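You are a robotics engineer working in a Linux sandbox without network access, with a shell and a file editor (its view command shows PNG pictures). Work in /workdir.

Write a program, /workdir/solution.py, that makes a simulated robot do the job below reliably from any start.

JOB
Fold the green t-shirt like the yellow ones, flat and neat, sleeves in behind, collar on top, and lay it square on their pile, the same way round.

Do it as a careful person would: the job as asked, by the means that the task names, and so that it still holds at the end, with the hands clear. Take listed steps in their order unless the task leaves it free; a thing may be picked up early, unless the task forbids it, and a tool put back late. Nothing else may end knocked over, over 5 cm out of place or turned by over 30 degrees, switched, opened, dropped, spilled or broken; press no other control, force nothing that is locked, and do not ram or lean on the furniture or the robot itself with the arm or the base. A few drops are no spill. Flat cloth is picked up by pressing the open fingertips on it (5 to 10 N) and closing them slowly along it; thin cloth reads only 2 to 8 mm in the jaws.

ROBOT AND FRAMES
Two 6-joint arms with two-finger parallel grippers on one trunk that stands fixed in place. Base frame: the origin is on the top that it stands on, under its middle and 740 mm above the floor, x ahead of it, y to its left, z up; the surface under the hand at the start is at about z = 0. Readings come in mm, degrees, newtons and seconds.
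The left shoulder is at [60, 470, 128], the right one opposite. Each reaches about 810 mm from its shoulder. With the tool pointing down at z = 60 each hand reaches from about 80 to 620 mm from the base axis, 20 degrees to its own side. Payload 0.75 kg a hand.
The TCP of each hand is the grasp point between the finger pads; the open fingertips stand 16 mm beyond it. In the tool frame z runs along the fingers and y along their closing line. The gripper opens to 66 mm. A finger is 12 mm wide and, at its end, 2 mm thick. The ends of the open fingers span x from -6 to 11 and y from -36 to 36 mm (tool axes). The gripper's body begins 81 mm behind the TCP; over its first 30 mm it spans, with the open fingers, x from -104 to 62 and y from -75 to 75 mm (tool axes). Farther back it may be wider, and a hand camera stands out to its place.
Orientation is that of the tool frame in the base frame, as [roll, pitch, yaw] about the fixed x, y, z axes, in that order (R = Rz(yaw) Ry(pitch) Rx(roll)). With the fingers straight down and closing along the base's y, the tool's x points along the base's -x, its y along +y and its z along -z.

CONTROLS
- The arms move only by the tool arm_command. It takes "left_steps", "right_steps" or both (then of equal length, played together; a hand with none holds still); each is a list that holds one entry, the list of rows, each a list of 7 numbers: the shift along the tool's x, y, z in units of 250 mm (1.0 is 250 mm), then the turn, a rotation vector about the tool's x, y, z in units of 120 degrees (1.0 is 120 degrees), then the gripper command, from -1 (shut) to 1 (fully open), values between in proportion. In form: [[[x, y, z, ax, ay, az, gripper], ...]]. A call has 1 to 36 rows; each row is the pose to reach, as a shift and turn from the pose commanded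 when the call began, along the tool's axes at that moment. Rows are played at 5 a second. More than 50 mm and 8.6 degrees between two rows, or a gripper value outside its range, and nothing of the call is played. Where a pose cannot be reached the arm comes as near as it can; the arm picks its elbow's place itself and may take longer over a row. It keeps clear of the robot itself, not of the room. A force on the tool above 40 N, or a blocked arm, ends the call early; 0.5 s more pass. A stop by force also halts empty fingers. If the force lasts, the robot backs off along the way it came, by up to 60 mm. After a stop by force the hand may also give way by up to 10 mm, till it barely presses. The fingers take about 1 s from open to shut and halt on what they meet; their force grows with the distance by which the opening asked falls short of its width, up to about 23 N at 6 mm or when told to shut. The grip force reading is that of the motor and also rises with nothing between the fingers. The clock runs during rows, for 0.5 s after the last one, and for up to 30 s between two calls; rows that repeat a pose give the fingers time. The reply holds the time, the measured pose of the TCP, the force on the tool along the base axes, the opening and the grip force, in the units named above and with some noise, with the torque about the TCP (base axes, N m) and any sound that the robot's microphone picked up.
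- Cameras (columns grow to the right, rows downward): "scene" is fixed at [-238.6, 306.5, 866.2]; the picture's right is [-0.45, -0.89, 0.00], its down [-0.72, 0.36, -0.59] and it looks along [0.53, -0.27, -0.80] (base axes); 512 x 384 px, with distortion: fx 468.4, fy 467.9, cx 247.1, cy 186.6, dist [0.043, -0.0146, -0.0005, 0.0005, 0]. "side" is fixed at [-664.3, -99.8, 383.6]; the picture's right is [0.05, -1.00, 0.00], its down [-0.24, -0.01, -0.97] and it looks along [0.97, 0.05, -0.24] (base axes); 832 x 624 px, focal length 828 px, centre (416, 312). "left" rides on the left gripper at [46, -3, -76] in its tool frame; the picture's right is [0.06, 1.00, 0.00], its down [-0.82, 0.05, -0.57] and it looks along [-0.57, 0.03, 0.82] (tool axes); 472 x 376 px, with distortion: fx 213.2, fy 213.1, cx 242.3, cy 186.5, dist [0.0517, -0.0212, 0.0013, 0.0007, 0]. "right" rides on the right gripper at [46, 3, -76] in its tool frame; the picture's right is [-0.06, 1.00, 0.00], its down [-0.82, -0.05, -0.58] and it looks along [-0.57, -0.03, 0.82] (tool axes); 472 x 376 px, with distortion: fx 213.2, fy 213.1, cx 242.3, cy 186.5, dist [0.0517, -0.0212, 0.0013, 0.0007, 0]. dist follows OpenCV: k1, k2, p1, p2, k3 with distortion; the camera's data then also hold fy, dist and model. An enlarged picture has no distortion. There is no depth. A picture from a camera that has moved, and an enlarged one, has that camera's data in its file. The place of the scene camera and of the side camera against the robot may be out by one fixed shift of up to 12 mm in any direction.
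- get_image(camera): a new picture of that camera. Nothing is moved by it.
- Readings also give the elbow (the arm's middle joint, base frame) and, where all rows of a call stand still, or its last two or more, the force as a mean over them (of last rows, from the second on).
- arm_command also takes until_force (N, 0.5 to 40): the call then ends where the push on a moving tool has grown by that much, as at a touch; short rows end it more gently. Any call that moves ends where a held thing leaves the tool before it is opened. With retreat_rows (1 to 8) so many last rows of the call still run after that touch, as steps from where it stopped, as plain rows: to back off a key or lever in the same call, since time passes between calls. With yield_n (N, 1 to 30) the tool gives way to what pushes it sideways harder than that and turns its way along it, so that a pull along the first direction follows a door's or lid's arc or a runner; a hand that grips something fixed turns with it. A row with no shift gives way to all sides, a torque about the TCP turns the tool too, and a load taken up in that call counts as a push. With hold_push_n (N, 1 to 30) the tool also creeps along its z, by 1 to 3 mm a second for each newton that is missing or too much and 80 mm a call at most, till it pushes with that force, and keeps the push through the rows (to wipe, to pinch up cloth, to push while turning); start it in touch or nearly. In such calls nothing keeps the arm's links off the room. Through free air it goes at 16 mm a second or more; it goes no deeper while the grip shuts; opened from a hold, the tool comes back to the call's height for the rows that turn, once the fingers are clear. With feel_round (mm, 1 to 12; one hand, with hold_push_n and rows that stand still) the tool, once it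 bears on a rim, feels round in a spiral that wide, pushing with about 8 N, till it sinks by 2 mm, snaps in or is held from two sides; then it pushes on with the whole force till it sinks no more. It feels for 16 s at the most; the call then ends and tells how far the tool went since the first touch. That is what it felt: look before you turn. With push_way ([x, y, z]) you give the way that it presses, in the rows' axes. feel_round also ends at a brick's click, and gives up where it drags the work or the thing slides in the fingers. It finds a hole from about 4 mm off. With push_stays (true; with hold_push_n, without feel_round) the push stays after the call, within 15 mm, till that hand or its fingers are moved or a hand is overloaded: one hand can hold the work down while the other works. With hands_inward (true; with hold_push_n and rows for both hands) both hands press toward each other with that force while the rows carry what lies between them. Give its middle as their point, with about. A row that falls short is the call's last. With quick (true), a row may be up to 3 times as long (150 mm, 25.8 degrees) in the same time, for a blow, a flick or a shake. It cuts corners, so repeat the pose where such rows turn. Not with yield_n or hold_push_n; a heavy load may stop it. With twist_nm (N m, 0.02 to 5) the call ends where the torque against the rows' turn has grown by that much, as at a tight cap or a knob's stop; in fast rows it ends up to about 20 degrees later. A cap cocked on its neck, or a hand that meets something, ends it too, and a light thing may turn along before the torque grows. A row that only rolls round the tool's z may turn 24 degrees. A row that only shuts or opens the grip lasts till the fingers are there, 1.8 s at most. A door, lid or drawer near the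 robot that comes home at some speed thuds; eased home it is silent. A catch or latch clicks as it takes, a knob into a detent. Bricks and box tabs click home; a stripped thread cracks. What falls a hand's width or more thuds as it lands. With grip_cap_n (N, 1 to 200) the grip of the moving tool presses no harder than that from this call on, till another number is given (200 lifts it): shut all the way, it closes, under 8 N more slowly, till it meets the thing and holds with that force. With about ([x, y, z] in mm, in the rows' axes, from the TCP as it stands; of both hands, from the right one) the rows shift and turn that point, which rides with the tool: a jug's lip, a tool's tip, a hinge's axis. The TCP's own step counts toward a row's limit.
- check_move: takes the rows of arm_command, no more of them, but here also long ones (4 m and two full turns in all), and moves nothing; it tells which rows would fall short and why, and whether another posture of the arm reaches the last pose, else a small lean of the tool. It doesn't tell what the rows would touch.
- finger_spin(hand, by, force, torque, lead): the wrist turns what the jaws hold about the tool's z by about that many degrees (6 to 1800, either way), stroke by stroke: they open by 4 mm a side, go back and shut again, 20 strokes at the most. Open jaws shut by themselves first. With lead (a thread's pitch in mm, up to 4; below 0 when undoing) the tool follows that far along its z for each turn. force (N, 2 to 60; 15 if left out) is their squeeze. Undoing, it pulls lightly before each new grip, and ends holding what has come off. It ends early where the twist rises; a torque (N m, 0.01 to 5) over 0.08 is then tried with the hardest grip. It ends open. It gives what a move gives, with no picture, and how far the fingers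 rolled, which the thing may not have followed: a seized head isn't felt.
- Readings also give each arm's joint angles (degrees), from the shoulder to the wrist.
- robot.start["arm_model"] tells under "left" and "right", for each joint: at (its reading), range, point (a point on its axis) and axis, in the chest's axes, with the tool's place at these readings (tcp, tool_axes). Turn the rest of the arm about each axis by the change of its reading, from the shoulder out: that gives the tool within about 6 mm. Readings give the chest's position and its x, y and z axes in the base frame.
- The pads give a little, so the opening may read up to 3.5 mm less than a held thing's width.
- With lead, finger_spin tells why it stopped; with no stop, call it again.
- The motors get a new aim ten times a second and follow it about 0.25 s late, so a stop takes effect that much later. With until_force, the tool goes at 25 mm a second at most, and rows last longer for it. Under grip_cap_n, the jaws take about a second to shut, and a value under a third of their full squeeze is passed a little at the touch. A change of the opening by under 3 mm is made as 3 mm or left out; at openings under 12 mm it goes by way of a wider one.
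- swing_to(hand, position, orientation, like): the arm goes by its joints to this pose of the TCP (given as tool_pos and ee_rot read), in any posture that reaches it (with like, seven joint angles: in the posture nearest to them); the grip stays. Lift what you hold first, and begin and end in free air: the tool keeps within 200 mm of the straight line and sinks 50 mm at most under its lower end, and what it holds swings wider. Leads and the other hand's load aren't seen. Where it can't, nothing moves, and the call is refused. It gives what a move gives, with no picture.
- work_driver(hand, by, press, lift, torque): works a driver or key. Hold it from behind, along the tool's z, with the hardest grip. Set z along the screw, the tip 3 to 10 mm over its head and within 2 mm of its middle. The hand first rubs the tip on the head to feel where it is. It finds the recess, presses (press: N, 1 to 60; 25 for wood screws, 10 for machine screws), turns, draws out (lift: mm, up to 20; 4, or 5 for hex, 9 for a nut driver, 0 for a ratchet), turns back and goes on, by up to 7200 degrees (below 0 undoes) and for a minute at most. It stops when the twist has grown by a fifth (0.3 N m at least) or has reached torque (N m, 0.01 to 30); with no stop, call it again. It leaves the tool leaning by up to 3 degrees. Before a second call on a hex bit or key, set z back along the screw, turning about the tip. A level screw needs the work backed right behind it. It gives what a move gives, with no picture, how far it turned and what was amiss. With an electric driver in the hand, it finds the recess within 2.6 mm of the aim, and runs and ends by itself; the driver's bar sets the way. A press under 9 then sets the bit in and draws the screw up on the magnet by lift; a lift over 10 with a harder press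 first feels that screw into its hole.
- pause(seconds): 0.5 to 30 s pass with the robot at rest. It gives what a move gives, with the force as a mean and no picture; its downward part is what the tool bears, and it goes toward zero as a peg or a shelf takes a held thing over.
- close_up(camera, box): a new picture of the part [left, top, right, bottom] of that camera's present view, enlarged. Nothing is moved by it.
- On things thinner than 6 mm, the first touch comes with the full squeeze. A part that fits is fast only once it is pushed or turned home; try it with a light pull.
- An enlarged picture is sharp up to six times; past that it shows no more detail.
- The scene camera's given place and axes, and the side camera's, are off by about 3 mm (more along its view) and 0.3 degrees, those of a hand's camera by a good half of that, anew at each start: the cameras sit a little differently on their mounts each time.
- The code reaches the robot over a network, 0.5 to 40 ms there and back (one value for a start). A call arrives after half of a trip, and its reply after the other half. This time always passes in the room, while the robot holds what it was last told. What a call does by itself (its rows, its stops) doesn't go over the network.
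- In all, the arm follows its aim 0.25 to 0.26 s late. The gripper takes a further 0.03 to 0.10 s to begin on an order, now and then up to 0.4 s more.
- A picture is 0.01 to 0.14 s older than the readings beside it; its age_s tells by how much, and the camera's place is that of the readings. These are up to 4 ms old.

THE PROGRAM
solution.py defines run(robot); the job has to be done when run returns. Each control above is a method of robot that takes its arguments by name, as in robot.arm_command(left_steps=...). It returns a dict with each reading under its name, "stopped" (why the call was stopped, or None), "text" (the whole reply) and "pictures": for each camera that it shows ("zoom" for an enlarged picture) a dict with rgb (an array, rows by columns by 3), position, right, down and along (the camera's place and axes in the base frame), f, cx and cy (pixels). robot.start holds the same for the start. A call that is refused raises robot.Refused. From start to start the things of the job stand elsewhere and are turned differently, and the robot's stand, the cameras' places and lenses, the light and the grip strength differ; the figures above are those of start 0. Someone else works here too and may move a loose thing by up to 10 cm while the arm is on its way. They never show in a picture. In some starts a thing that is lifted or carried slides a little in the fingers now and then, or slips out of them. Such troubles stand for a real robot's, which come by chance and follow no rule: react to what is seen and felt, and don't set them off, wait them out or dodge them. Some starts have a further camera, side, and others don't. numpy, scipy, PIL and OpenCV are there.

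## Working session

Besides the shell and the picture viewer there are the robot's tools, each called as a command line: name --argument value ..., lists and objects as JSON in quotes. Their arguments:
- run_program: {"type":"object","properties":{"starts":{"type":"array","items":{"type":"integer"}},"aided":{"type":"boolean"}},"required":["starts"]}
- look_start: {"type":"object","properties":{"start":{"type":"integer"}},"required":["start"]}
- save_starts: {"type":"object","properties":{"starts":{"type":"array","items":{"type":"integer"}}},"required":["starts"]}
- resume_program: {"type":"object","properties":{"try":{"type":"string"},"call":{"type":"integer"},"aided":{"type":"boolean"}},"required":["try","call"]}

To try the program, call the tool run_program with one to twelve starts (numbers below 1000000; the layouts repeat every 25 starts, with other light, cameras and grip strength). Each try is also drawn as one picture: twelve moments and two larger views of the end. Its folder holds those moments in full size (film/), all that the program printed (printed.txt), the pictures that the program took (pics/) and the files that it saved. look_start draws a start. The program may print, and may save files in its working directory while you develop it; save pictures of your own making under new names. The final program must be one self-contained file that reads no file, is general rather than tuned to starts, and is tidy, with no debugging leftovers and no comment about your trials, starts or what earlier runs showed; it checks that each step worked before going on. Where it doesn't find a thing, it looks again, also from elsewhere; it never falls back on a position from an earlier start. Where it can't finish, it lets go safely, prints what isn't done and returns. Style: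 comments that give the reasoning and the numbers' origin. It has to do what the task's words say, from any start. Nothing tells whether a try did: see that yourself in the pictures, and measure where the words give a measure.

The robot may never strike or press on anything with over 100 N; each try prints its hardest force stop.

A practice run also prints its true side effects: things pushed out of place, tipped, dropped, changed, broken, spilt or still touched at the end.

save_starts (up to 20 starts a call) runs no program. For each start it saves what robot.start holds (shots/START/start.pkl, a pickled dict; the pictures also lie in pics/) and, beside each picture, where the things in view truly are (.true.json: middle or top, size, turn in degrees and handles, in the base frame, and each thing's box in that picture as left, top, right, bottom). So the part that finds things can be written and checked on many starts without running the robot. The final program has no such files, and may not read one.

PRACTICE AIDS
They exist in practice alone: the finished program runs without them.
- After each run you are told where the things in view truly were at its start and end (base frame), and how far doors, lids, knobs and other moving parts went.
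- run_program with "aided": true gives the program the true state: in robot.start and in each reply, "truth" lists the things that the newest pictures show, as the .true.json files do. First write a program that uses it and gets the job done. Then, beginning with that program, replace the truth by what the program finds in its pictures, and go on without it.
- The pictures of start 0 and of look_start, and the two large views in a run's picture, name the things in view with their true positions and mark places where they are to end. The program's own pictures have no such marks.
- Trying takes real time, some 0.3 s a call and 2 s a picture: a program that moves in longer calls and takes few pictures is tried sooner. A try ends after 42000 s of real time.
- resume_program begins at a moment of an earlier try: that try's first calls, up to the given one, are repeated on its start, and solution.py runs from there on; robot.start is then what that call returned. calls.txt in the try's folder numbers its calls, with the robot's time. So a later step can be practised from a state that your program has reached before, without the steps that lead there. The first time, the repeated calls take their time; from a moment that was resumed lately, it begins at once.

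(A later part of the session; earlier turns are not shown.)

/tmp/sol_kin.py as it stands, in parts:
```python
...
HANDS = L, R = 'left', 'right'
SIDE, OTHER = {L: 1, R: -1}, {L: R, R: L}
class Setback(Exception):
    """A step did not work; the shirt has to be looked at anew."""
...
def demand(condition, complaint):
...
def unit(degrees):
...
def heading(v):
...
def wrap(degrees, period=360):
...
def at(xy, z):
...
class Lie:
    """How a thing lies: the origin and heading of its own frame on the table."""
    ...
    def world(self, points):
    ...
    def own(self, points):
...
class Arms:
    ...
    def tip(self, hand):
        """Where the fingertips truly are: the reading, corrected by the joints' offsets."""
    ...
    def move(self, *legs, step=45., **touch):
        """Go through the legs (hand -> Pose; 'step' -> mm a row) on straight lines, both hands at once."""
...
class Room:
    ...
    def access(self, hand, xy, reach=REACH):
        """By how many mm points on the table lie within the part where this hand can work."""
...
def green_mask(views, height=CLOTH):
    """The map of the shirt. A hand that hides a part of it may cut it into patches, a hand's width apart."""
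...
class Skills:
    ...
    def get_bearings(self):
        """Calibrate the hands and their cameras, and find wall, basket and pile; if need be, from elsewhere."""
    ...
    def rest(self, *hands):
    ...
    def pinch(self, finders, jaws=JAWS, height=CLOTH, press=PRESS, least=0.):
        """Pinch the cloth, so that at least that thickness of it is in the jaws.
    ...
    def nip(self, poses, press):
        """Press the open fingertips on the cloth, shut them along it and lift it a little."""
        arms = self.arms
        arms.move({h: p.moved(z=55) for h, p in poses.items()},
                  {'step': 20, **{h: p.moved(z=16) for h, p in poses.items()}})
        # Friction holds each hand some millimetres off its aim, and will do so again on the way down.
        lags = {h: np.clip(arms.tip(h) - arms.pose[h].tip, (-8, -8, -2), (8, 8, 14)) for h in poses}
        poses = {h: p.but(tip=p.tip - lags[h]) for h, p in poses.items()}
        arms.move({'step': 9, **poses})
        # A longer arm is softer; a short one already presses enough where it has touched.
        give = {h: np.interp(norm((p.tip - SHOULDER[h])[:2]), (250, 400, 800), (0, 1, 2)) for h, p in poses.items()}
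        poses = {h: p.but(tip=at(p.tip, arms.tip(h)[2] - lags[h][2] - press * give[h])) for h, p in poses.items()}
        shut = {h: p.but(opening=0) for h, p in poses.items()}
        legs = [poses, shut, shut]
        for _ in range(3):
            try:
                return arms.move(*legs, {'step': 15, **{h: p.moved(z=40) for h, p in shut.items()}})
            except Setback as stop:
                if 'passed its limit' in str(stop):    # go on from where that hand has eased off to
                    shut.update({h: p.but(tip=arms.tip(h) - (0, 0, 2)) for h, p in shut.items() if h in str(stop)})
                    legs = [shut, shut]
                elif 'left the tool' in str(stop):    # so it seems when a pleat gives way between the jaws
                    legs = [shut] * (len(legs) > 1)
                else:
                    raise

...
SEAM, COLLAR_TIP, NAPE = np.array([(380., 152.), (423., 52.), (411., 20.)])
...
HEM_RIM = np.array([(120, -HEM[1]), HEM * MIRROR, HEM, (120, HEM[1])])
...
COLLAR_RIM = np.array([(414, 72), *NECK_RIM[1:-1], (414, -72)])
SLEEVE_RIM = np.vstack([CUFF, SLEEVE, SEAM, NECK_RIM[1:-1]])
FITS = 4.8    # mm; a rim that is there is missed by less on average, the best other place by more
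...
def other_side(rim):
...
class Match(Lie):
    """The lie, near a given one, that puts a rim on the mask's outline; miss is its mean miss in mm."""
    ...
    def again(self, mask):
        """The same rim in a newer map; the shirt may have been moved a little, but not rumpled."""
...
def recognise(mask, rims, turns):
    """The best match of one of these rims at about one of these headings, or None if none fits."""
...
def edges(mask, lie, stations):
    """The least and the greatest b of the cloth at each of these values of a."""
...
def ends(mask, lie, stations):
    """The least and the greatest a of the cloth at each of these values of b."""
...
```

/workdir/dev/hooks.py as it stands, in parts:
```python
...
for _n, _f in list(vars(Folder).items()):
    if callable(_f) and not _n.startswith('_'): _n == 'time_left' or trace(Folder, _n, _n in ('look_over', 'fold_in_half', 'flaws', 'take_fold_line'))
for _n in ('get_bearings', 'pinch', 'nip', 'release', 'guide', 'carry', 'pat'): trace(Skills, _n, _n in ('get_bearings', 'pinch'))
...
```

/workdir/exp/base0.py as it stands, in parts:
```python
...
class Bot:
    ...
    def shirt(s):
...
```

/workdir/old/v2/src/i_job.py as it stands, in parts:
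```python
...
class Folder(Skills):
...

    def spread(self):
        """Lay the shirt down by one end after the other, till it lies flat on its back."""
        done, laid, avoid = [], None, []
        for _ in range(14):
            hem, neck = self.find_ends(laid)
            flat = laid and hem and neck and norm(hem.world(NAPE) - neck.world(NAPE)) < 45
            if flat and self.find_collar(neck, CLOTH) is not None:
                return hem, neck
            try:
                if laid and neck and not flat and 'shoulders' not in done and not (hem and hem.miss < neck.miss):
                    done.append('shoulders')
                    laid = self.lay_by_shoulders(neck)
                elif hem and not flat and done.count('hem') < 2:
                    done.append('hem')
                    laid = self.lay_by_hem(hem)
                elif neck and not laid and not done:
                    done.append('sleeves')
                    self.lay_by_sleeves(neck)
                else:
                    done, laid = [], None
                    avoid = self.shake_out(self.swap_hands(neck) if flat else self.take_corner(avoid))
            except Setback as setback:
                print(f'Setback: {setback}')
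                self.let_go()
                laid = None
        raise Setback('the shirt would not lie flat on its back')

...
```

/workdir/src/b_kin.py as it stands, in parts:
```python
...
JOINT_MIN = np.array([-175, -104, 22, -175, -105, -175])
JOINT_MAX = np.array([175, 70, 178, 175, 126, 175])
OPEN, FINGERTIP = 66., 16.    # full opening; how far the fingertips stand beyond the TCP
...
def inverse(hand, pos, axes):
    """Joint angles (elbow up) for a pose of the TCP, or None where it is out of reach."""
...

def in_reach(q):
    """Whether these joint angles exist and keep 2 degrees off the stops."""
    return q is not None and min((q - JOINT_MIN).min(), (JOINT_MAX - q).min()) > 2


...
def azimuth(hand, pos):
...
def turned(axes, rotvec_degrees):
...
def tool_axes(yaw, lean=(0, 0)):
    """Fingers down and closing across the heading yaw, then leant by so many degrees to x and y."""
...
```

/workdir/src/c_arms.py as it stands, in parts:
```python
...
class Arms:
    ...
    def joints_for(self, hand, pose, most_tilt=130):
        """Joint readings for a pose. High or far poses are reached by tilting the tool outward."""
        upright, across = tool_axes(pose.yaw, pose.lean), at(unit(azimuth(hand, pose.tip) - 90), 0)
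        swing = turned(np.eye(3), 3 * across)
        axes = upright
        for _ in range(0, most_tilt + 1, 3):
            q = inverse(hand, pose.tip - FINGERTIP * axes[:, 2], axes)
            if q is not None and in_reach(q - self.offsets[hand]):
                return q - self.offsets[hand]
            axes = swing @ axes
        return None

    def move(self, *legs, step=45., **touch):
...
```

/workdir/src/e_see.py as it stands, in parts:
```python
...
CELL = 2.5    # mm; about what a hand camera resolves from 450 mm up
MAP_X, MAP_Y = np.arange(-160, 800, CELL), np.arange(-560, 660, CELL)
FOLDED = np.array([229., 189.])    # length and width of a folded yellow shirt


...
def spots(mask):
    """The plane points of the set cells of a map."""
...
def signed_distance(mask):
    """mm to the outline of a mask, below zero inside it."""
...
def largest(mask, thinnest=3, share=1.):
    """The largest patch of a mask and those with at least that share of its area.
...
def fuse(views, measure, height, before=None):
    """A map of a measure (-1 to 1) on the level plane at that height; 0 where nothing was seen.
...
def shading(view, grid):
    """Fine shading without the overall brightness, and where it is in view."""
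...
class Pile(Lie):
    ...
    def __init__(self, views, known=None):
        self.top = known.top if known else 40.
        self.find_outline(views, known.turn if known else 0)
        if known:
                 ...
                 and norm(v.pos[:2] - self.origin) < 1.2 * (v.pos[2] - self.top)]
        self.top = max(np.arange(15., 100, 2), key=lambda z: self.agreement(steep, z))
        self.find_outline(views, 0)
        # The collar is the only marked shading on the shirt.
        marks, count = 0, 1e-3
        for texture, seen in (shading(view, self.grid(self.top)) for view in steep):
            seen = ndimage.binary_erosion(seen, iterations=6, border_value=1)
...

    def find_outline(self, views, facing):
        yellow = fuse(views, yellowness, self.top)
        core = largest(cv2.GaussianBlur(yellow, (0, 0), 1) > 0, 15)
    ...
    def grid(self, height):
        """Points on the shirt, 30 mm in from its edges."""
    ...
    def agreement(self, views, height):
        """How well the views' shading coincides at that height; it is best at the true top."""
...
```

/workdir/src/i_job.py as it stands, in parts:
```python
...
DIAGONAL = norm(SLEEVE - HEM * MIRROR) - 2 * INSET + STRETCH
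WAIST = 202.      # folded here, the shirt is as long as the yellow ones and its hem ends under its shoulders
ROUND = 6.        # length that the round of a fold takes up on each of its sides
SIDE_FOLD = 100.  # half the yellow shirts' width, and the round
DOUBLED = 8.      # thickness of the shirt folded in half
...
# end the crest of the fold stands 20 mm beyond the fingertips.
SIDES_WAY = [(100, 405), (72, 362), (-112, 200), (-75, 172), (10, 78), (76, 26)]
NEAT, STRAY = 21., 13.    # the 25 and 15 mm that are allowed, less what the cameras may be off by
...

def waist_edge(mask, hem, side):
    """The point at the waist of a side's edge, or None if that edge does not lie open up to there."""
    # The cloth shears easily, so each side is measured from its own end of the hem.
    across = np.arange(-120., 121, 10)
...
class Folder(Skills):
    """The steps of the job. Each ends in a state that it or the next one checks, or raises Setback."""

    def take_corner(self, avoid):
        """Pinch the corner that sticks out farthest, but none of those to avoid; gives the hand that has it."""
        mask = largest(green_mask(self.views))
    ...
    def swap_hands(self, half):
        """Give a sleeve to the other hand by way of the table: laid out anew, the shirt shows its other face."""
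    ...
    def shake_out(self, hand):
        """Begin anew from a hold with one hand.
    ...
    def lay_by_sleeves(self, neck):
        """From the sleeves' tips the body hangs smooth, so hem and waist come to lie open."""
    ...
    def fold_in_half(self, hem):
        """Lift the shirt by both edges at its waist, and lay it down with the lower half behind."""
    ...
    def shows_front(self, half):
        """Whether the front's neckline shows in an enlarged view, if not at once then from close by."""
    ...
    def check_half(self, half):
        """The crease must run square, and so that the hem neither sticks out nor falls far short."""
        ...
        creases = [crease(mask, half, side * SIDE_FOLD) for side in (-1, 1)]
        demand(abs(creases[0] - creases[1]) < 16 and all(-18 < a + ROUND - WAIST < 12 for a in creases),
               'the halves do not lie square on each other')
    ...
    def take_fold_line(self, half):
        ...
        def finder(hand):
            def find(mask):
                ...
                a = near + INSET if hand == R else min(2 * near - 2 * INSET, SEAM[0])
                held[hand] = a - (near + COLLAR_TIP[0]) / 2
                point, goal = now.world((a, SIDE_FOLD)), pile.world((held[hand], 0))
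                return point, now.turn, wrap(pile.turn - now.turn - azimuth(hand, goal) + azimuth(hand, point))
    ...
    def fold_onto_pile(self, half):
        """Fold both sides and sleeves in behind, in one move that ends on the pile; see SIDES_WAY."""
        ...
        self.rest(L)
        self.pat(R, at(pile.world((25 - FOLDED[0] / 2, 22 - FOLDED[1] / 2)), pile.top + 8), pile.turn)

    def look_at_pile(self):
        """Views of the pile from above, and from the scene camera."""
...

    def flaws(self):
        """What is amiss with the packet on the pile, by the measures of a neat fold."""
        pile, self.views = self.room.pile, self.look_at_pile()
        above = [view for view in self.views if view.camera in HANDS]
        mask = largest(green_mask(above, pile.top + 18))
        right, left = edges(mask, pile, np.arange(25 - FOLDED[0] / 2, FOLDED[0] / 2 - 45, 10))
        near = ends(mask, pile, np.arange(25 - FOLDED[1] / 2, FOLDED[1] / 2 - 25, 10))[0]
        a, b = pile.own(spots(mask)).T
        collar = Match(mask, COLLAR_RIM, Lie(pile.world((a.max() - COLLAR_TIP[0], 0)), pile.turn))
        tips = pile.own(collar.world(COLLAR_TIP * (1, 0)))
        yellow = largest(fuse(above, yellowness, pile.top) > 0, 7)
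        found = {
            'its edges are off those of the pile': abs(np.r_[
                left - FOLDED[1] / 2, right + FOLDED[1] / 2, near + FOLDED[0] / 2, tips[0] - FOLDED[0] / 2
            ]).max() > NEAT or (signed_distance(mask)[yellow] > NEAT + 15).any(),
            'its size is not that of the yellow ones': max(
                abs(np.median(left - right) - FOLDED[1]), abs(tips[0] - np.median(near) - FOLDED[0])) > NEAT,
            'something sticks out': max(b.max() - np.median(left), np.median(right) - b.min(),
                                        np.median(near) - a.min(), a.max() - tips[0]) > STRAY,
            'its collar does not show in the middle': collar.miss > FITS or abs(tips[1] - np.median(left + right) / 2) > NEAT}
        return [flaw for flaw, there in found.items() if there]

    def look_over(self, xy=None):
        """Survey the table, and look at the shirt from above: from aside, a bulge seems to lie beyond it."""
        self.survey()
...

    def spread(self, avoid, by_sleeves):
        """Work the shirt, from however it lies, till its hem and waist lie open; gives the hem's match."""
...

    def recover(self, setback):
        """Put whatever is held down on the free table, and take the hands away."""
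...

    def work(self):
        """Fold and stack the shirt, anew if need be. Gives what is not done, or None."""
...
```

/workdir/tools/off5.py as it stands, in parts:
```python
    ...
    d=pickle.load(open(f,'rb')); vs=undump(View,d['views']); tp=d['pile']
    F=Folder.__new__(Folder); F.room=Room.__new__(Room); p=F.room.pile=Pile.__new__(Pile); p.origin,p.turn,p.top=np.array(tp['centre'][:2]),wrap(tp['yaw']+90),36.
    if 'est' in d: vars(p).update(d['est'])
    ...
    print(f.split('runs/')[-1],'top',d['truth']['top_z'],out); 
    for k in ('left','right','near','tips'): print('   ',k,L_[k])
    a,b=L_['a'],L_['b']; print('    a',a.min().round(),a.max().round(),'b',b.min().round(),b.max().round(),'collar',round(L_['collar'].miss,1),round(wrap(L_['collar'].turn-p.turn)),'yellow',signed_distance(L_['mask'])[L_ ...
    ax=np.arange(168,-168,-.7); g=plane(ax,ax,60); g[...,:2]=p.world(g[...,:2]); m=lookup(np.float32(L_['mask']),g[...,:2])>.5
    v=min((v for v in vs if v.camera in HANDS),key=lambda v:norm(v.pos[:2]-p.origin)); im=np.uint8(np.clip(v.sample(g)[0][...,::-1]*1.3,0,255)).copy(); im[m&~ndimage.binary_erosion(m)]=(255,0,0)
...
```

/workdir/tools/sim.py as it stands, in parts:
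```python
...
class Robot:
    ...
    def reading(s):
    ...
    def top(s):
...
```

View /workdir/view/sheet.jpg

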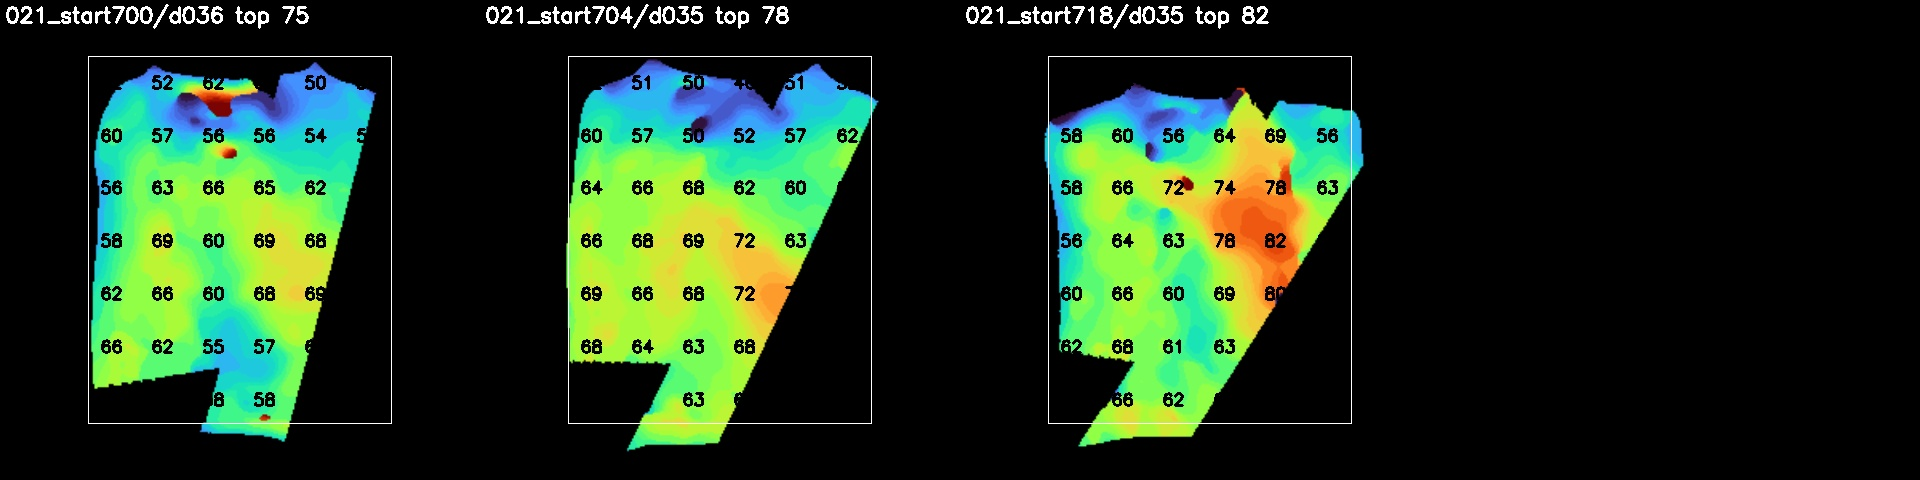

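```bash
cd /workdir; cp -r src /tmp/src_021; python3 - <<'E'
import re
def sub(f,a,b):
    s=open(f).read(); assert s.count(a)==1,(f,a,s.count(a)); open(f,'w').write(s.replace(a,b))
# ---- wrist singularity
sub('src/b_kin.py','''def in_reach(q):
    """Whether these joint angles exist and keep 2 degrees off the stops."""
    return q is not None and min((q - JOINT_MIN).min(), (JOINT_MAX - q).min()) > 2
''','''def wrist_too_straight(q):
    """With the tool in line with the forearm the wrist would have to spin round, so it stays 15 degrees bent."""
    along_forearm, across = unit(q[4])
    return heading((along_forearm, across * unit(q[3])[0])) < 15


def in_reach(q):
    """Whether these joint angles keep 2 degrees off the stops, with the wrist bent."""
    return min((q - JOINT_MIN).min(), (JOINT_MAX - q).min()) > 2 and not wrist_too_straight(q)
''')
sub('src/c_arms.py','''        """Joint readings for a pose. High or far poses are reached by tilting the tool outward."""
        upright, across = tool_axes(pose.yaw, pose.lean), at(unit(azimuth(hand, pose.tip) - 90), 0)
        swing = turned(np.eye(3), 3 * across)
        axes = upright
        for _ in range(0, most_tilt + 1, 3):
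            q = inverse(hand, pose.tip - FINGERTIP * axes[:, 2], axes)
            if q is not None and in_reach(q - self.offsets[hand]):
                return q - self.offsets[hand]
            axes = swing @ axes
        return None
''','''        """Joint readings for a pose. The tool tilts outward to get high or far, and inward to bend the wrist."""
        axes = tool_axes(pose.yaw, pose.lean)
        swing = turned(np.eye(3), 3 * at(unit(azimuth(hand, pose.tip) - 90), 0))
        for _ in range(0, most_tilt + 1, 3):
            q = inverse(hand, pose.tip - FINGERTIP * axes[:, 2], axes)
            if q is not None:
                q -= self.offsets[hand]
                if in_reach(q):
                    return q
            axes = (swing.T if q is not None and wrist_too_straight(q) else swing) @ axes
        return None
''')
E
grep -n "in_reach" src/*.py tools/*.py | head; sed -n 1,200p tools/sim.py; cat tools/kin_all.sh
```

```text
src/b_kin.py:56:def in_reach(q):
src/c_arms.py:65:                if in_reach(q):
"""Cheap stand-in world (one-layer cloth, no self-contact, ideal arms) for logic tests: sim.py START [seed]"""
import sys, os, pickle, time, importlib.util, shutil, numpy as np, cv2
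sys.path.insert(0,'/workdir/tools')
from truth import truth
from scipy.spatial import Delaunay
from scipy import sparse
from scipy.spatial.transform import Rotation as Rot
S=int(sys.argv[1]); SEED=int(sys.argv[2]) if len(sys.argv)>2 else 0
d=f'/tmp/sim/{SEED}_start{S}'; shutil.rmtree(d,ignore_errors=True); os.makedirs(d); os.chdir(d)
sp=importlib.util.spec_from_file_location('sol',os.environ.get('SOL','/workdir/solution.py'));M=importlib.util.module_from_spec(sp);sp.loader.exec_module(M)
M.calibrate=lambda views,wall:({v.camera:np.zeros(12 if v.camera in M.HANDS else 6) for v in views},999)
rng=np.random.default_rng(SEED+S*100); T=truth(S); TP=T.get('pile') or dict(centre=[58,-198],yaw=-68)
PC,PH=np.array(TP['centre'][:2],float),TP['yaw']+90; BK=np.array(T['basket']['centre'][:2]); FARX=BK[0]+180; MU=float(os.environ.get('MU',.5))
class Cloth:
    def __init__(s):
        H=np.array([M.HEM,M.ARMPIT,M.CUFF,M.SLEEVE,M.SEAM,M.COLLAR_TIP,M.NAPE]); out=np.vstack([H,(H*[1,-1])[::-1]]); rim=M.along(np.vstack([out,out[:1]]),19); c=np.float32(out)
        g=np.array([(i*16.5,(j+.5*(i%2))*19) for i in range(32) for j in range(-16,17)]); g=g[[cv2.pointPolygonTest(c,tuple(map(float,p)),True)>9 for p in g]]
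        P=s.P=np.vstack([rim,g]); t=Delaunay(P).simplices; ar=lambda t:((P[t[:,1]]-P[t[:,0]])*(P[t[:,2]]-P[t[:,0]])[:,::-1]*[1,-1]).sum(1)/2
        t=t[[cv2.pointPolygonTest(c,tuple(map(float,p)),True)>1 for p in P[t].mean(1)]]; s.tri=t; A=abs(ar(t)); n=len(P); E={}
        for k,(a,b,c_) in enumerate(t):
            for i,j,o in((a,b,c_),(b,c_,a),(c_,a,b)): E.setdefault((min(i,j),max(i,j)),[]).append((o,k))
        e=np.array(list(E)); s.D=sparse.csr_matrix((np.tile([1.,-1],len(e)),(np.repeat(np.arange(len(e)),2),e.ravel())),(len(e),n)); s.DT=s.D.T.tocsr(); s.L=np.linalg.norm(s.D@P,axis=1)
        K=sparse.lil_matrix((n,n))
        for (i,j),os_ in E.items():
            if len(os_)==2:
                idx=[i,j,os_[0][0],os_[1][0]]; w=np.linalg.svd(np.c_[P[idx],np.ones(4)].T)[2][-1]; w=w/abs(w[2])*s.L[0]/(2*A[os_[0][1]]/np.linalg.norm(P[i]-P[j]))/s.L[0]
                K[np.ix_(idx,idx)]+=np.outer(w,w)*((P[i]-P[j])**2).sum()/(A[os_[0][1]]+A[os_[1][1]])*2
        s.K=K.tocsr()*9810*14**3*(A.sum()/n)**-1    # per unit node mass; bending length 20 mm
        s.k=2.2e6; s.x=np.c_[P,np.full(n,2.)]; s.v=0*s.x; s.pins={}; s.calm=0
        s.corner=[int(np.linalg.norm(P-p,axis=1).argmin()) for p in(M.HEM,M.HEM*[1,-1],M.SLEEVE*[1,-1],M.SLEEVE,M.NAPE)]
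    def ground(s):
        q=M.placed(s.x[:,:2]-PC,0,-PH); inside=np.minimum(110-abs(q[:,0]),90-abs(q[:,1])); return 2+np.clip(inside*2+20,0,38)
    def run(s,T,a,b):
        if not s.pins and s.calm>2: return
        dt=4e-4; n=int(T/dt); x,v=s.x,s.v; x0=x.copy()
        P=[(i,a[h][0]+loc@a[h][1].T,b[h][0]+loc@b[h][1].T) for h,(i,loc) in s.pins.items()]
        for k in range(n):
            if k%10==0: g=s.ground()
            dd=s.D@x; l=np.sqrt(np.einsum('ij,ij->i',dd,dd))+1e-6; w=s.k*(s.L/l-1); w[w>0]*=.3
            f=s.DT@(dd*w[:,None]-(s.D@v)*100)-s.K@x; f[:,2]-=9810; v+=dt*f; v*=1-dt*3
            push=np.clip((g-x[:,2])/dt,None,150)-v[:,2]; c=push>0
            if c.any():
                vt=v[c,:2]; sp=np.sqrt((vt*vt).sum(1))+1e-9; v[c,:2]=vt*np.maximum(1-MU*push[c]/sp,0)[:,None]; v[c,2]+=push[c]
            for i,p,q in P: v[i]=(p+(q-p)*(k+1)/n-x[i])/dt*.2
            x+=dt*v
        s.calm=s.calm+1 if abs(x-x0).max()<.5 and not s.pins else 0
class Refused(Exception): pass
class Robot:
    Refused=Refused
    def __init__(s):
        s.st=pickle.load(open(f'/workdir/shots/{S}/start.pkl','rb')); s.t=0; s.w={h:66. for h in M.HANDS}; s.c=c=Cloth(); s.frames=[]
        s.pose={h:(np.array(s.st[h+'_tool_pos']),Rot.from_euler('xyz',s.st[h+'_ee_rot'],degrees=True).as_matrix()) for h in M.HANDS}
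        s.mount={h:(s.pose[h][1].T@(s.st['pictures'][h]['position']-s.pose[h][0]),s.pose[h][1].T@np.array([s.st['pictures'][h][k] for k in('right','down','along')]).T) for h in M.HANDS}
        if os.environ.get('KIN') or os.environ.get('FLAT'): c.x[:,:2]+=1000; s.start=s.reading(); s.start['pictures']={k:s.picture(k) for k in('scene','left','right')}; return
        c.x[:,:2]=M.placed((c.P-[220,0])*[1,rng.choice([-1,1])],[1000,1000],rng.uniform(0,360)); i=int(np.linalg.norm(c.P-[rng.uniform(150,260),rng.uniform(-70,70)],axis=1).argmin()); c.pins['x']=([i],np.zeros((1,3))); p=c.x[i].copy(); I=np.eye(3)
        for dz,tt in((420,1.5),(0,1),(-380,1.5)): q=p+[0,0,dz]; c.run(tt,{'x':(p,I)},{'x':(q,I)}); p=q
        c.pins={}; c.x[:,:2]+=T['green']['centre'][:2]-c.x[:,:2].mean(0); c.run(.3,0,0)
        s.start=s.reading(); s.start['pictures']={k:s.picture(k) for k in('scene','left','right')}
    def reading(s):
        r=dict(time=s.t,stopped=None,text=''); x=s.c.x
        for h in M.HANDS:
            p,R=s.pose[h]; q=M.inverse(h,p,R); q[[0,3,5]]*=-M.SIDE[h]
            r.update({h+'_tool_pos':p.copy(),h+'_ee_rot':Rot.from_matrix(R).as_euler('xyz',degrees=True),h+'_gripper_width':6. if h in s.c.pins else round(s.w[h]),h+'_grip_force':0,h+'_ft_force':[0,0,0],h+'_joint angles':[q[0],q[1],0,*q[2:]]})
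        r['truth']=[dict(name='green',centre=x.mean(0),own_corners=x[s.c.corner[:4]].copy(),neck=x[s.c.corner[4]].copy(),top_z=round(x[:,2].max()))]
        return r
    def arm_command(s,**k):
        hs=[h for h in M.HANDS if h+'_steps' in k]; n=len(k[hs[0]+'_steps'][0]); assert 1<=n<=36; p0=dict(s.pose); s.cmd=getattr(s,'cmd',dict(s.pose)); p0=dict(s.cmd)
        for i in range(n):
            a=dict(s.pose); T=.2
            for h in hs:
                r=np.array(k[h+'_steps'][0][i]); p=p0[h][0]+p0[h][1]@r[:3]*250; R=p0[h][1]@Rot.from_rotvec(r[3:6]*120,degrees=True).as_matrix()
                assert np.linalg.norm(p-s.cmd[h][0])<=50 and np.degrees(Rot.from_matrix(R@s.cmd[h][1].T).magnitude())<=8.6 and abs(r[6])<=1
                s.cmd[h]=(p,R); tip=p+16*R[:,2]; s.pose[h]=(p+[0,0,max(0,3-tip[2])],R); w=(r[6]+1)*33
                if w!=s.w[h] and np.linalg.norm(p-a[h][0])<9: T=.6
                if w==0 and s.w[h]>0:
                    dist=np.linalg.norm((s.c.x-tip)*[1,1,.4],axis=1); idx=np.argsort(dist)[:4]; idx=idx[dist[idx]<15]
                    if len(idx): s.c.pins[h]=(idx,(s.c.x[idx]-s.pose[h][0])@R*[.7,.5,0]+[0,0,14])
                if w>0: s.c.pins.pop(h,None)
                s.w[h]=w
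            s.c.run(T,a,s.pose); s.t+=T
        s.c.run(.5,s.pose,s.pose); s.t+=.5
        if s.c.calm<3: s.frames.append(s.top())
        return s.reading()
    def picture(s,cam):
        pic=dict(s.st['pictures'][cam])
        if cam in M.HANDS:
            p,R=s.pose[cam]; A=R@s.mount[cam][1]; pic.update(position=p+R@s.mount[cam][0],right=A[:,0],down=A[:,1],along=A[:,2])
        v=M.View(cam,pic,s.reading()); H,W=pic['rgb'].shape[:2]
        if not hasattr(s,'rays'): s.rays={}
        if cam not in s.rays: s.rays[cam]=v.rays(np.mgrid[:H,:W][::-1].reshape(2,-1).T)
        ray=s.rays[cam]@v.axes.T; hit=lambda z:np.where(ray[:,2:]<-1e-3,v.pos[:2]+ray[:,:2]*((z-v.pos[2])/np.minimum(ray[:,2:],-1e-3)),9999)
        im=np.tile(np.uint8([140,80,60]),(H*W,1)); t=hit(0); im[(t[:,0]<FARX)&(t[:,0]>FARX-770)&(abs(t[:,1])<620)]=(215,160,90)
        for z in(20,45,70): im[(abs(hit(z)-BK)<[120,155]).all(1)]=(200,185,165)
        for z in(10,25,38): q=M.placed(hit(z)-PC,0,-PH); on=(abs(q)<[110,90]).all(1); im[on]=(215,182,80)
        im[on&(abs(np.hypot(q[:,0]-100,q[:,1])-52)<6)]=(180,143,60); im=im.reshape(H,W,3)
        uv=v.pixels(s.c.x)[s.c.tri]
        for tr in uv[(uv>-999).all((1,2))]: cv2.fillConvexPoly(im,np.int32(tr*16),(60,125,75),shift=4)
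        im[cv2.erode(1-v.clear,np.ones((9,9),np.uint8))>0]=25; pic['rgb']=im; return pic
    def get_image(s,camera): r=s.reading(); r['pictures']={camera:s.picture(camera)}; return r
    def close_up(s,camera,box): r=s.reading(); r['pictures']={'zoom':s.picture(camera)}; return r
    def top(s):
        im=np.full((400,400,3),60,np.uint8); px=lambda p:np.int32((np.array([480,730])-np.asarray(p)[...,1::-1])/2.3)
        cv2.line(im,tuple(px([FARX,500])),tuple(px([FARX,-500])),(0,0,200)); cv2.circle(im,tuple(px([0,0])),20,(0,0,0),-1)
        cv2.fillPoly(im,[px(M.placed([[110,90],[-110,90],[-110,-90],[110,-90]],PC,PH))],(60,180,200)); cv2.rectangle(im,tuple(px(BK-[120,155])),tuple(px(BK+[120,155])),(200,200,200),-1)
        X=s.c.x[s.c.tri]; nz=np.cross(X[:,1]-X[:,0],X[:,2]-X[:,0]); nz=nz[:,2]/(np.linalg.norm(nz,axis=1)+1e-9); cnt=np.zeros((400,400),np.uint8)
        for k in np.argsort(X[...,2].mean(1)): z=X[k,:,2].mean(); cv2.fillConvexPoly(im,px(X[k]),(int(60+z*.35),int(110+60*abs(nz[k])),20) if nz[k]>0 else (int(60+z*.35),int(110+60*abs(nz[k])),140))
        for i,k in enumerate(s.c.corner): cv2.putText(im,'HHSSn'[i],tuple(px(s.c.x[k])+[-4,4]),0,.4,(255,255,255))
        for h in M.HANDS:
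            q=M.inverse(h,*s.pose[h])
            for c_,r in zip(*M.body(h,q)): cv2.circle(im,tuple(px(c_)),int(r/2.3),(0,0,0),1)
        cv2.putText(im,f'{s.t:.0f} '+'/'.join(getattr(M,'STACK',[])[-2:]),(3,392),0,.42,(255,255,255)); return im
r=Robot(); t=time.time(); M.LOOP=24
class Done(Exception): pass
def planned(f,fn):
    place=f.room.place; got=[]
    def spy(*a): got.append(place(*a)); raise Done
    M.save_state=lambda *a:0; f.room.place=spy
    try: fn()
    except Done: pass
    del f.room.place; return got[0]
def put(lie,P): r.c.x[:,:2]=lie.world(P); r.c.x[:,2]=2; r.c.v*=0; r.c.pins={}
if os.environ.get('KIN'):
    # kinematics only: the cloth jumps to the ideal state after each step
    r.c.run=lambda *a:0; M.PATIENCE=int(os.environ.get('PAT',150))
    def reflect(P,a,b):
        n=M.unit(M.heading(b-a)+90); d=(P-a)@n; return P-2*np.minimum(d,0)[:,None]*n
    def after(name,fn):
        old=getattr(M.Folder,name)
        def new(f,*a): out=old(f,*a); pins=r.c.pins; fn(f,out); r.c.pins=pins; return out
        setattr(M.Folder,name,new)
    q=M.placed(r.c.P-M.SLEEVE,0,-M.heading(M.HEM*[1,-1]-M.SLEEVE)); c3=np.array(T['green']['own_corners'][3][:2]); cc=np.array(T['green']['centre'][:2])
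    put(M.Lie(c3,M.heading(cc-c3)),np.c_[np.minimum(q[:,0],215-.25*abs(q[:,1])),q[:,1]*.3])
    after('trail',lambda f,lie:put(lie,np.c_[(510-q[:,0])*.4,q[:,1]*.2]))
    LAST={}; place=M.Room.place
    def spy(*a): LAST['lie']=place(*a); return LAST['lie']
    M.Room.place=spy
    def diag(f,_):
        P=reflect(r.c.P,M.SLEEVE*[1,-1],M.HEM); P=M.placed(P-M.HEM,0,90-M.heading(M.SLEEVE*[1,-1]-M.HEM))+(0,-255); put(LAST['lie'],P*[-1,1-2*(SEED%2)])
    after('shake_out',diag)
    after('lay_by_sleeves',lambda f,_:put(LAST['lie'],np.c_[np.where(r.c.P[:,0]>312,624-r.c.P[:,0],r.c.P[:,0])-312,r.c.P[:,1]]))
    old_lay=M.Folder.lay; A=r.c.P[:,0]
    def lay(f,*a):
        out=old_lay(f,*a)
        if M.STACK[-1]=='fold_in_half': put(out,np.c_[abs(A-192)+192,r.c.P[:,1]])
        return out
    M.Folder.lay=lay
    old_pat=M.Skills.pat
    def pat(f,*a):
        old_pat(f,*a); B=np.where(abs(r.c.P[:,1])>94,np.sign(r.c.P[:,1])*(188-abs(r.c.P[:,1])),r.c.P[:,1]); put(M.Lie(PC,PH),np.c_[abs(A-192)+192-310,B]); r.c.x[:,2]=56
    M.Skills.pat=pat
    N=[int(os.environ.get('BACK',0))]
    old_front=M.Folder.shows_front
    def front(f,*a):
        old_front(f,*a); N[0]-=1; return N[0]<0
    M.Folder.shows_front=front
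    old_rel=M.Skills.release
    def rel(f,*h):
        old_rel(f,*h)
        if M.STACK and M.STACK[-1]=='swap_hands':
            qq=M.placed(r.c.P-M.SLEEVE,0,-M.heading(M.HEM*[1,-1]-M.SLEEVE)); put(LAST['lie'],np.c_[10-qq[:,0]*.45,qq[:,1]*.3])
    M.Skills.release=rel
try: M.run(r)
finally:
    from montage import montage
    F=[f for i,f in enumerate(r.frames)]
    F=F or [r.top()]
    cv2.imwrite('film.png',montage(F,10,(200,200)) if len(F)>30 else montage(F,6,(330,330))); pickle.dump(F,open('frames.pkl','wb'))
    q=M.placed(r.c.x[:,:2]-PC,0,-PH); print(S,SEED,'robot s',round(r.t),'real',round(time.time()-t),'extent on pile',q.min(0).round(),q.max(0).round(),'neck',q[r.c.corner[4]].round(),'hems',q[r.c.corner[:2]].round().tolist())
#!/bin/bash
# kin_all.sh SEED PAR layouts...
S=$1; P=$2; shift; shift
echo "$@" | tr ' ' '\n' | xargs -P $P -I{} sh -c "SOL=/tmp/sol_kin.py KIN=1 OMP_NUM_THREADS=1 python3 tools/sim.py {} $S 2>&1 | tail -4 | cut -c1-200 | sed \"s/^/{}: /\""
```

```bash
cd /workdir; python3 - <<'E'
def sub(f,a,b):
    s=open(f).read(); assert s.count(a)==1,(f,a,s.count(a)); open(f,'w').write(s.replace(a,b))
def between(f,a,b,new):
    s=open(f).read(); i=s.index(a); j=s.index(b,i) if b else len(s); open(f,'w').write(s[:i]+new+s[j:])
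f='src/e_see.py'
sub(f,'''FOLDED = np.array([229., 189.])    # length and width of a folded yellow shirt
''','''FOLDED, THICK = np.array([229., 189.]), 21.    # length, width and thickness of a folded yellow shirt
''')
sub(f,"self.top = known.top if known else 40.","self.top = known.top if known else 2 * THICK")
sub(f,'''        self.top = max(np.arange(15., 100, 2), key=lambda z: self.agreement(steep, z))
        self.find_outline(views, 0)
        # The collar is the only marked shading on the shirt.
''','''        # The collar is the only marked shading on the shirt; it lies a third of a shirt below the top.
        level = max(np.arange(15., 100, 2), key=lambda z: self.agreement(steep, z))
        self.top = THICK * round(level / THICK + 1 / 3)
        self.find_outline(views, 0)
''')
sub(f,"(shading(view, self.grid(self.top)) for view in steep)","(shading(view, self.grid(level)) for view in steep)")
sub(f,"yellow = fuse(views, yellowness, self.top)","yellow = fuse(views, yellowness, self.top - THICK / 3)")

f='src/g_skills.py'
sub(f,'''        arms.move({'step': 9, **poses})
''','''        with contextlib.suppress(Setback):    # thick cloth stops the fingers early
            arms.move({'step': 9, **poses})
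''')

f='src/i_job.py'
sub(f,'''WAIST = 202.      # folded here, the shirt is as long as the yellow ones and its hem ends under its shoulders
ROUND = 6.        # length that the round of a fold takes up on each of its sides
''','''CREASE = COLLAR_TIP[0] - FOLDED[0]    # folded here, the shirt is as long as the yellow ones
WAIST = CREASE + 15.                  # where to pinch for that; the fold's round takes up the rest
''')
between(f,'SIDES_WAY = [','\n\ndef waist_edge','''SIDES_WAY = [(100, 398), (72, 355), (-112, 193), (-75, 165), (10, 71), (76, 19)]
NEAT, STRAY = 22., 14.    # the 25 and 15 mm that are allowed, less what the cameras may be off by
PATIENCE = 600.           # seconds after which no new attempt is begun; one takes about 200
''')
sub(f,'''    def take_corner(self, avoid):
''','''    def take_hold(self, avoid):
        """Pinch the shirt from above if it lies on the pile, or else at a corner; gives the hand that has it."""
        pile, inner = self.room.pile, self.room.to_pile < -25

        def amid(mask):
            inside = signed_distance(mask & inner)
            demand(inside.min() < -10, 'the shirt no longer lies on the pile')
            return spots(inside == inside.min())[0], pile.turn

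        if green_mask(self.views, pile.top + THICK)[inner].mean() < .3:
            return self.take_corner(avoid)
        hand = max(HANDS, key=lambda h: self.room.access(h, pile.origin[None])[0])
        self.rest(OTHER[hand])
        self.pinch({hand: amid}, height=pile.top + THICK)
        return hand

    def take_corner(self, avoid):
''')
sub(f,"all(-18 < a + ROUND - WAIST < 12 for a in creases)","all(-17 < a - CREASE < 16 for a in creases)")
sub(f,'''                held[hand] = a - (near + COLLAR_TIP[0]) / 2
''','''                held[hand] = a - (near - 10 + COLLAR_TIP[0]) / 2    # in the packet the crease rounds out by 10 mm
''')
sub(f,"pile.top + 8), pile.turn)","pile.top + 2), pile.turn)")
between(f,'    def flaws(self):','    def look_over','''    def flaws(self):
        """What is amiss with the shirt on the pile, by the measures of a neat fold."""
        pile, self.views = self.room.pile, self.look_at_pile()
        above = [view for view in self.views if view.camera in HANDS]
        mask = largest(green_mask(above, pile.top + .6 * THICK))
        demand(mask[self.room.to_pile < 0].mean() > .5, 'it does not lie on the pile')
        low, high = (f(pile.own(spots(mask)), 0) for f in (np.min, np.max))
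        right, left = np.median(edges(mask, pile, np.arange(-.4, .31, .05) * FOLDED[0]), 1)
        near = np.median(ends(mask, pile, np.arange(-.4, .41, .05) * FOLDED[1])[0])
        collar = Match(mask, COLLAR_RIM, Lie(pile.world((high[0] - COLLAR_TIP[0], 0)), pile.turn))
        far, middle = pile.own(collar.world(COLLAR_TIP * (1, 0)))
        # Yellow that shows well beside the packet means that the pile is no longer where it was.
        yellow = largest((fuse(above, yellowness, pile.top - THICK / 3) > 0) & (self.room.to_pile < 70), 9)
        found = {
            'its edges are off those of the pile': (abs(np.r_[low + FOLDED / 2, high - FOLDED / 2]).max() > NEAT
                                                    or (signed_distance(mask)[yellow] > NEAT + 20).any()),
            'its size is not that of the yellow ones': abs((far - near, left - right) - FOLDED).max() > NEAT,
            # Collar and round corners leave a tenth of the box round a yellow shirt empty.
            'it is not square': mask.sum() * CELL ** 2 < .78 * np.prod(high - low),
            'something sticks out': max(*(high - (far, left)), *((near, right) - low)) > STRAY,
            'its collar does not show in the middle': collar.miss > FITS or abs(middle - (left + right) / 2) > NEAT}
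        return [flaw for flaw, there in found.items() if there]

''')
between(f,'    def spread(self','    def recover','''    def spread(self):
        """Work the shirt, from however it lies, till its hem and waist lie open; gives the hem's match."""
        avoid, by_sleeves = [], False
        for _ in range(7):
            self.look_over()
            mask = green_mask(self.views)
            hem = recognise(mask, [HEM_RIM], range(-55, 56, 5))
            if hem and all(waist_edge(mask, hem, side) is not None for side in (-1, 1)):
                return hem
            neck = not by_sleeves and recognise(mask, [SLEEVE_RIM, other_side(SLEEVE_RIM)], range(0, 360, 5))
            by_sleeves = bool(neck)
            try:
                if neck:
                    self.lay_by_sleeves(neck)
                else:
                    self.shake_out(self.take_hold(avoid))
                # Should this not have worked, the same corners would give the same result again.
                avoid = [pose.tip[:2] for pose in self.arms.pose.values()]
            except Setback as setback:
                avoid = [pose.tip[:2] for pose in self.arms.pose.values() if pose.tip[2] < 200]
                self.recover(setback)
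        raise Setback('the shirt could not be spread out')

''')
between(f,'    def work(self):',None,'''    def fold(self):
        """One attempt at the whole job."""
        half = self.fold_in_half(self.spread())
        if not self.shows_front(half):
            self.shake_out(self.swap_hands(half))
            half = self.fold_in_half(self.spread())
            demand(self.shows_front(half), 'the front of the shirt does not show')
        self.check_half(half)
        self.fold_onto_pile(half)

    def work(self):
        """Fold and stack the shirt, anew if need be. Gives what is still amiss."""
        for _ in range(8):
            try:
                self.fold()
            except Setback as setback:
                self.recover(setback)
            try:
                flaws = self.flaws()
            except Setback as setback:
                flaws = [str(setback)]
            if not flaws or self.arms.reading['time'] > PATIENCE:
                break
            print(f'Beginning anew, for {" and ".join(flaws)}.')
        return flaws


def run(robot):
    folder = Folder(robot)
    try:
        folder.get_bearings()
        flaws = folder.work()
    except Setback as setback:
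        flaws = [str(setback)]
    if flaws:
        print(f'Not done: the shirt is not neatly folded and stacked, for {" and ".join(flaws)}.')
    else:
        print('The shirt lies folded on the pile.')
''')
E
grep -n "ROUND\|time_left\|FRESH_START" src/*.py dev/hooks.py tools/sim.py tools/off*.py
sed -i "s/_n == 'time_left' or //" dev/hooks.py
sed -i "s/wrap(tp\['yaw'\]+90),36\./wrap(tp['yaw']+90),42.; F.room.to_pile=signed_distance(filled(p.outline()))/" tools/off5.py
python3 - <<'E'
s=open('/workdir/tools/off5.py').read()
i=s.index("    for k in ('left'"); j=s.index("    ax=np.arange")
s=s[:i]+"""    print('    box',L_['low'],L_['high'],'near/far %.0f %.0f right/left %.0f %.0f middle %.0f'%tuple(L_[k] for k in('near','far','right','left','middle')),'fill %.2f'%(L_['mask'].sum()*CELL**2/np.prod(L_['high']-L_['low'])),'collar',round(L_['collar'].miss,1),round(wrap(L_['collar'].turn-p.turn)),'yellow',signed_distance(L_['mask'])[L_['yellow']].max() if L_['yellow'].any() else None)\n"""+s[j:]
open('/workdir/tools/off5.py','w').write(s)
E
python3 tools/off5.py 'runs/021_start*/d*_flaws.pkl'; python3 tools/build.py dev/hooks.py; cp solution.py /tmp/sol_kin.py; time bash tools/kin_all.sh 0 2 2 7 16 18 19 3 9 4
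```

```text
dev/hooks.py:78:    if callable(_f) and not _n.startswith('_'): _n == 'time_left' or trace(Folder, _n, _n in ('look_over', 'fold_in_half', 'flaws', 'take_fold_line'))
021_start700/d036_flaws.pkl top 75.0 []
    box [-132. -107.] [113.  95.] near/far -124 114 right/left -104 95 middle 7 fill 0.89 collar 1.5 2 yellow None
021_start704/d035_flaws.pkl top 78.0 []
    box [-133. -108.] [118.  99.] near/far -129 116 right/left -100 97 middle -7 fill 0.85 collar 1.4 -2 yellow None
021_start718/d035_flaws.pkl top 82.0 []
    box [-132. -108.] [100. 101.] near/far -124 102 right/left -106 93 middle -8 fill 0.87 collar 3.5 -1 yellow None
2: Setback: the pile is out of reach
2: Not done: the shirt is not neatly folded and stacked, for it does not lie on the pile.
2: 2 0 robot s 161 real 55 extent on pile [22. 40.] [352. 450.] neck [276. 317.] hems [[178.0, 415.0], [352.0, 156.0]]
7: Setback: the pile is out of reach
7: Not done: the shirt is not neatly folded and stacked, for it does not lie on the pile.
7: 7 0 robot s 159 real 55 extent on pile [-45. 127.] [350. 467.] neck [201. 404.] hems [[77.0, 467.0], [323.0, 275.0]]
18: Setback: the pile is out of reach
18: Not done: the shirt is not neatly folded and stacked, for it does not lie on the pile.
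18: 18 0 robot s 154 real 56 extent on pile [45. 54.] [332. 515.] neck [295. 339.] hems [[221.0, 456.0], [332.0, 165.0]]
16: Setback: the pile is out of reach
16: Not done: the shirt is not neatly folded and stacked, for it does not lie on the pile.
16: 16 0 robot s 162 real 57 extent on pile [19. 68.] [382. 439.] neck [267. 345.] hems [[154.0, 424.0], [370.0, 199.0]]
19: Setback: the pile is out of reach
19: Not done: the shirt is not neatly folded and stacked, for it does not lie on the pile.
19: 19 0 robot s 155 real 56 extent on pile [94. -6.] [359. 478.] neck [332. 276.] hems [[278.0, 404.0], [342.0, 98.0]]
3: The shirt lies folded on the pile.
3: 3 0 robot s 183 real 57 extent on pile [-114.  -93.] [113.  93.] neck [101.  20.] hems [[74.0, 32.0], [74.0, -32.0]]
9: The shirt lies folded on the pile.
9: 9 0 robot s 166 real 58 extent on pile [-114.  -93.] [113.  93.] neck [101.  20.] hems [[74.0, 32.0], [74.0, -32.0]]
4: The shirt lies folded on the pile.
4: 4 0 robot s 169 real 57 extent on pile [-114.  -93.] [113.  93.] neck [101.  20.] hems [[74.0, 32.0], [74.0, -32.0]]
real	3m57.872s
user	7m20.037s
sys	0m9.039s
```

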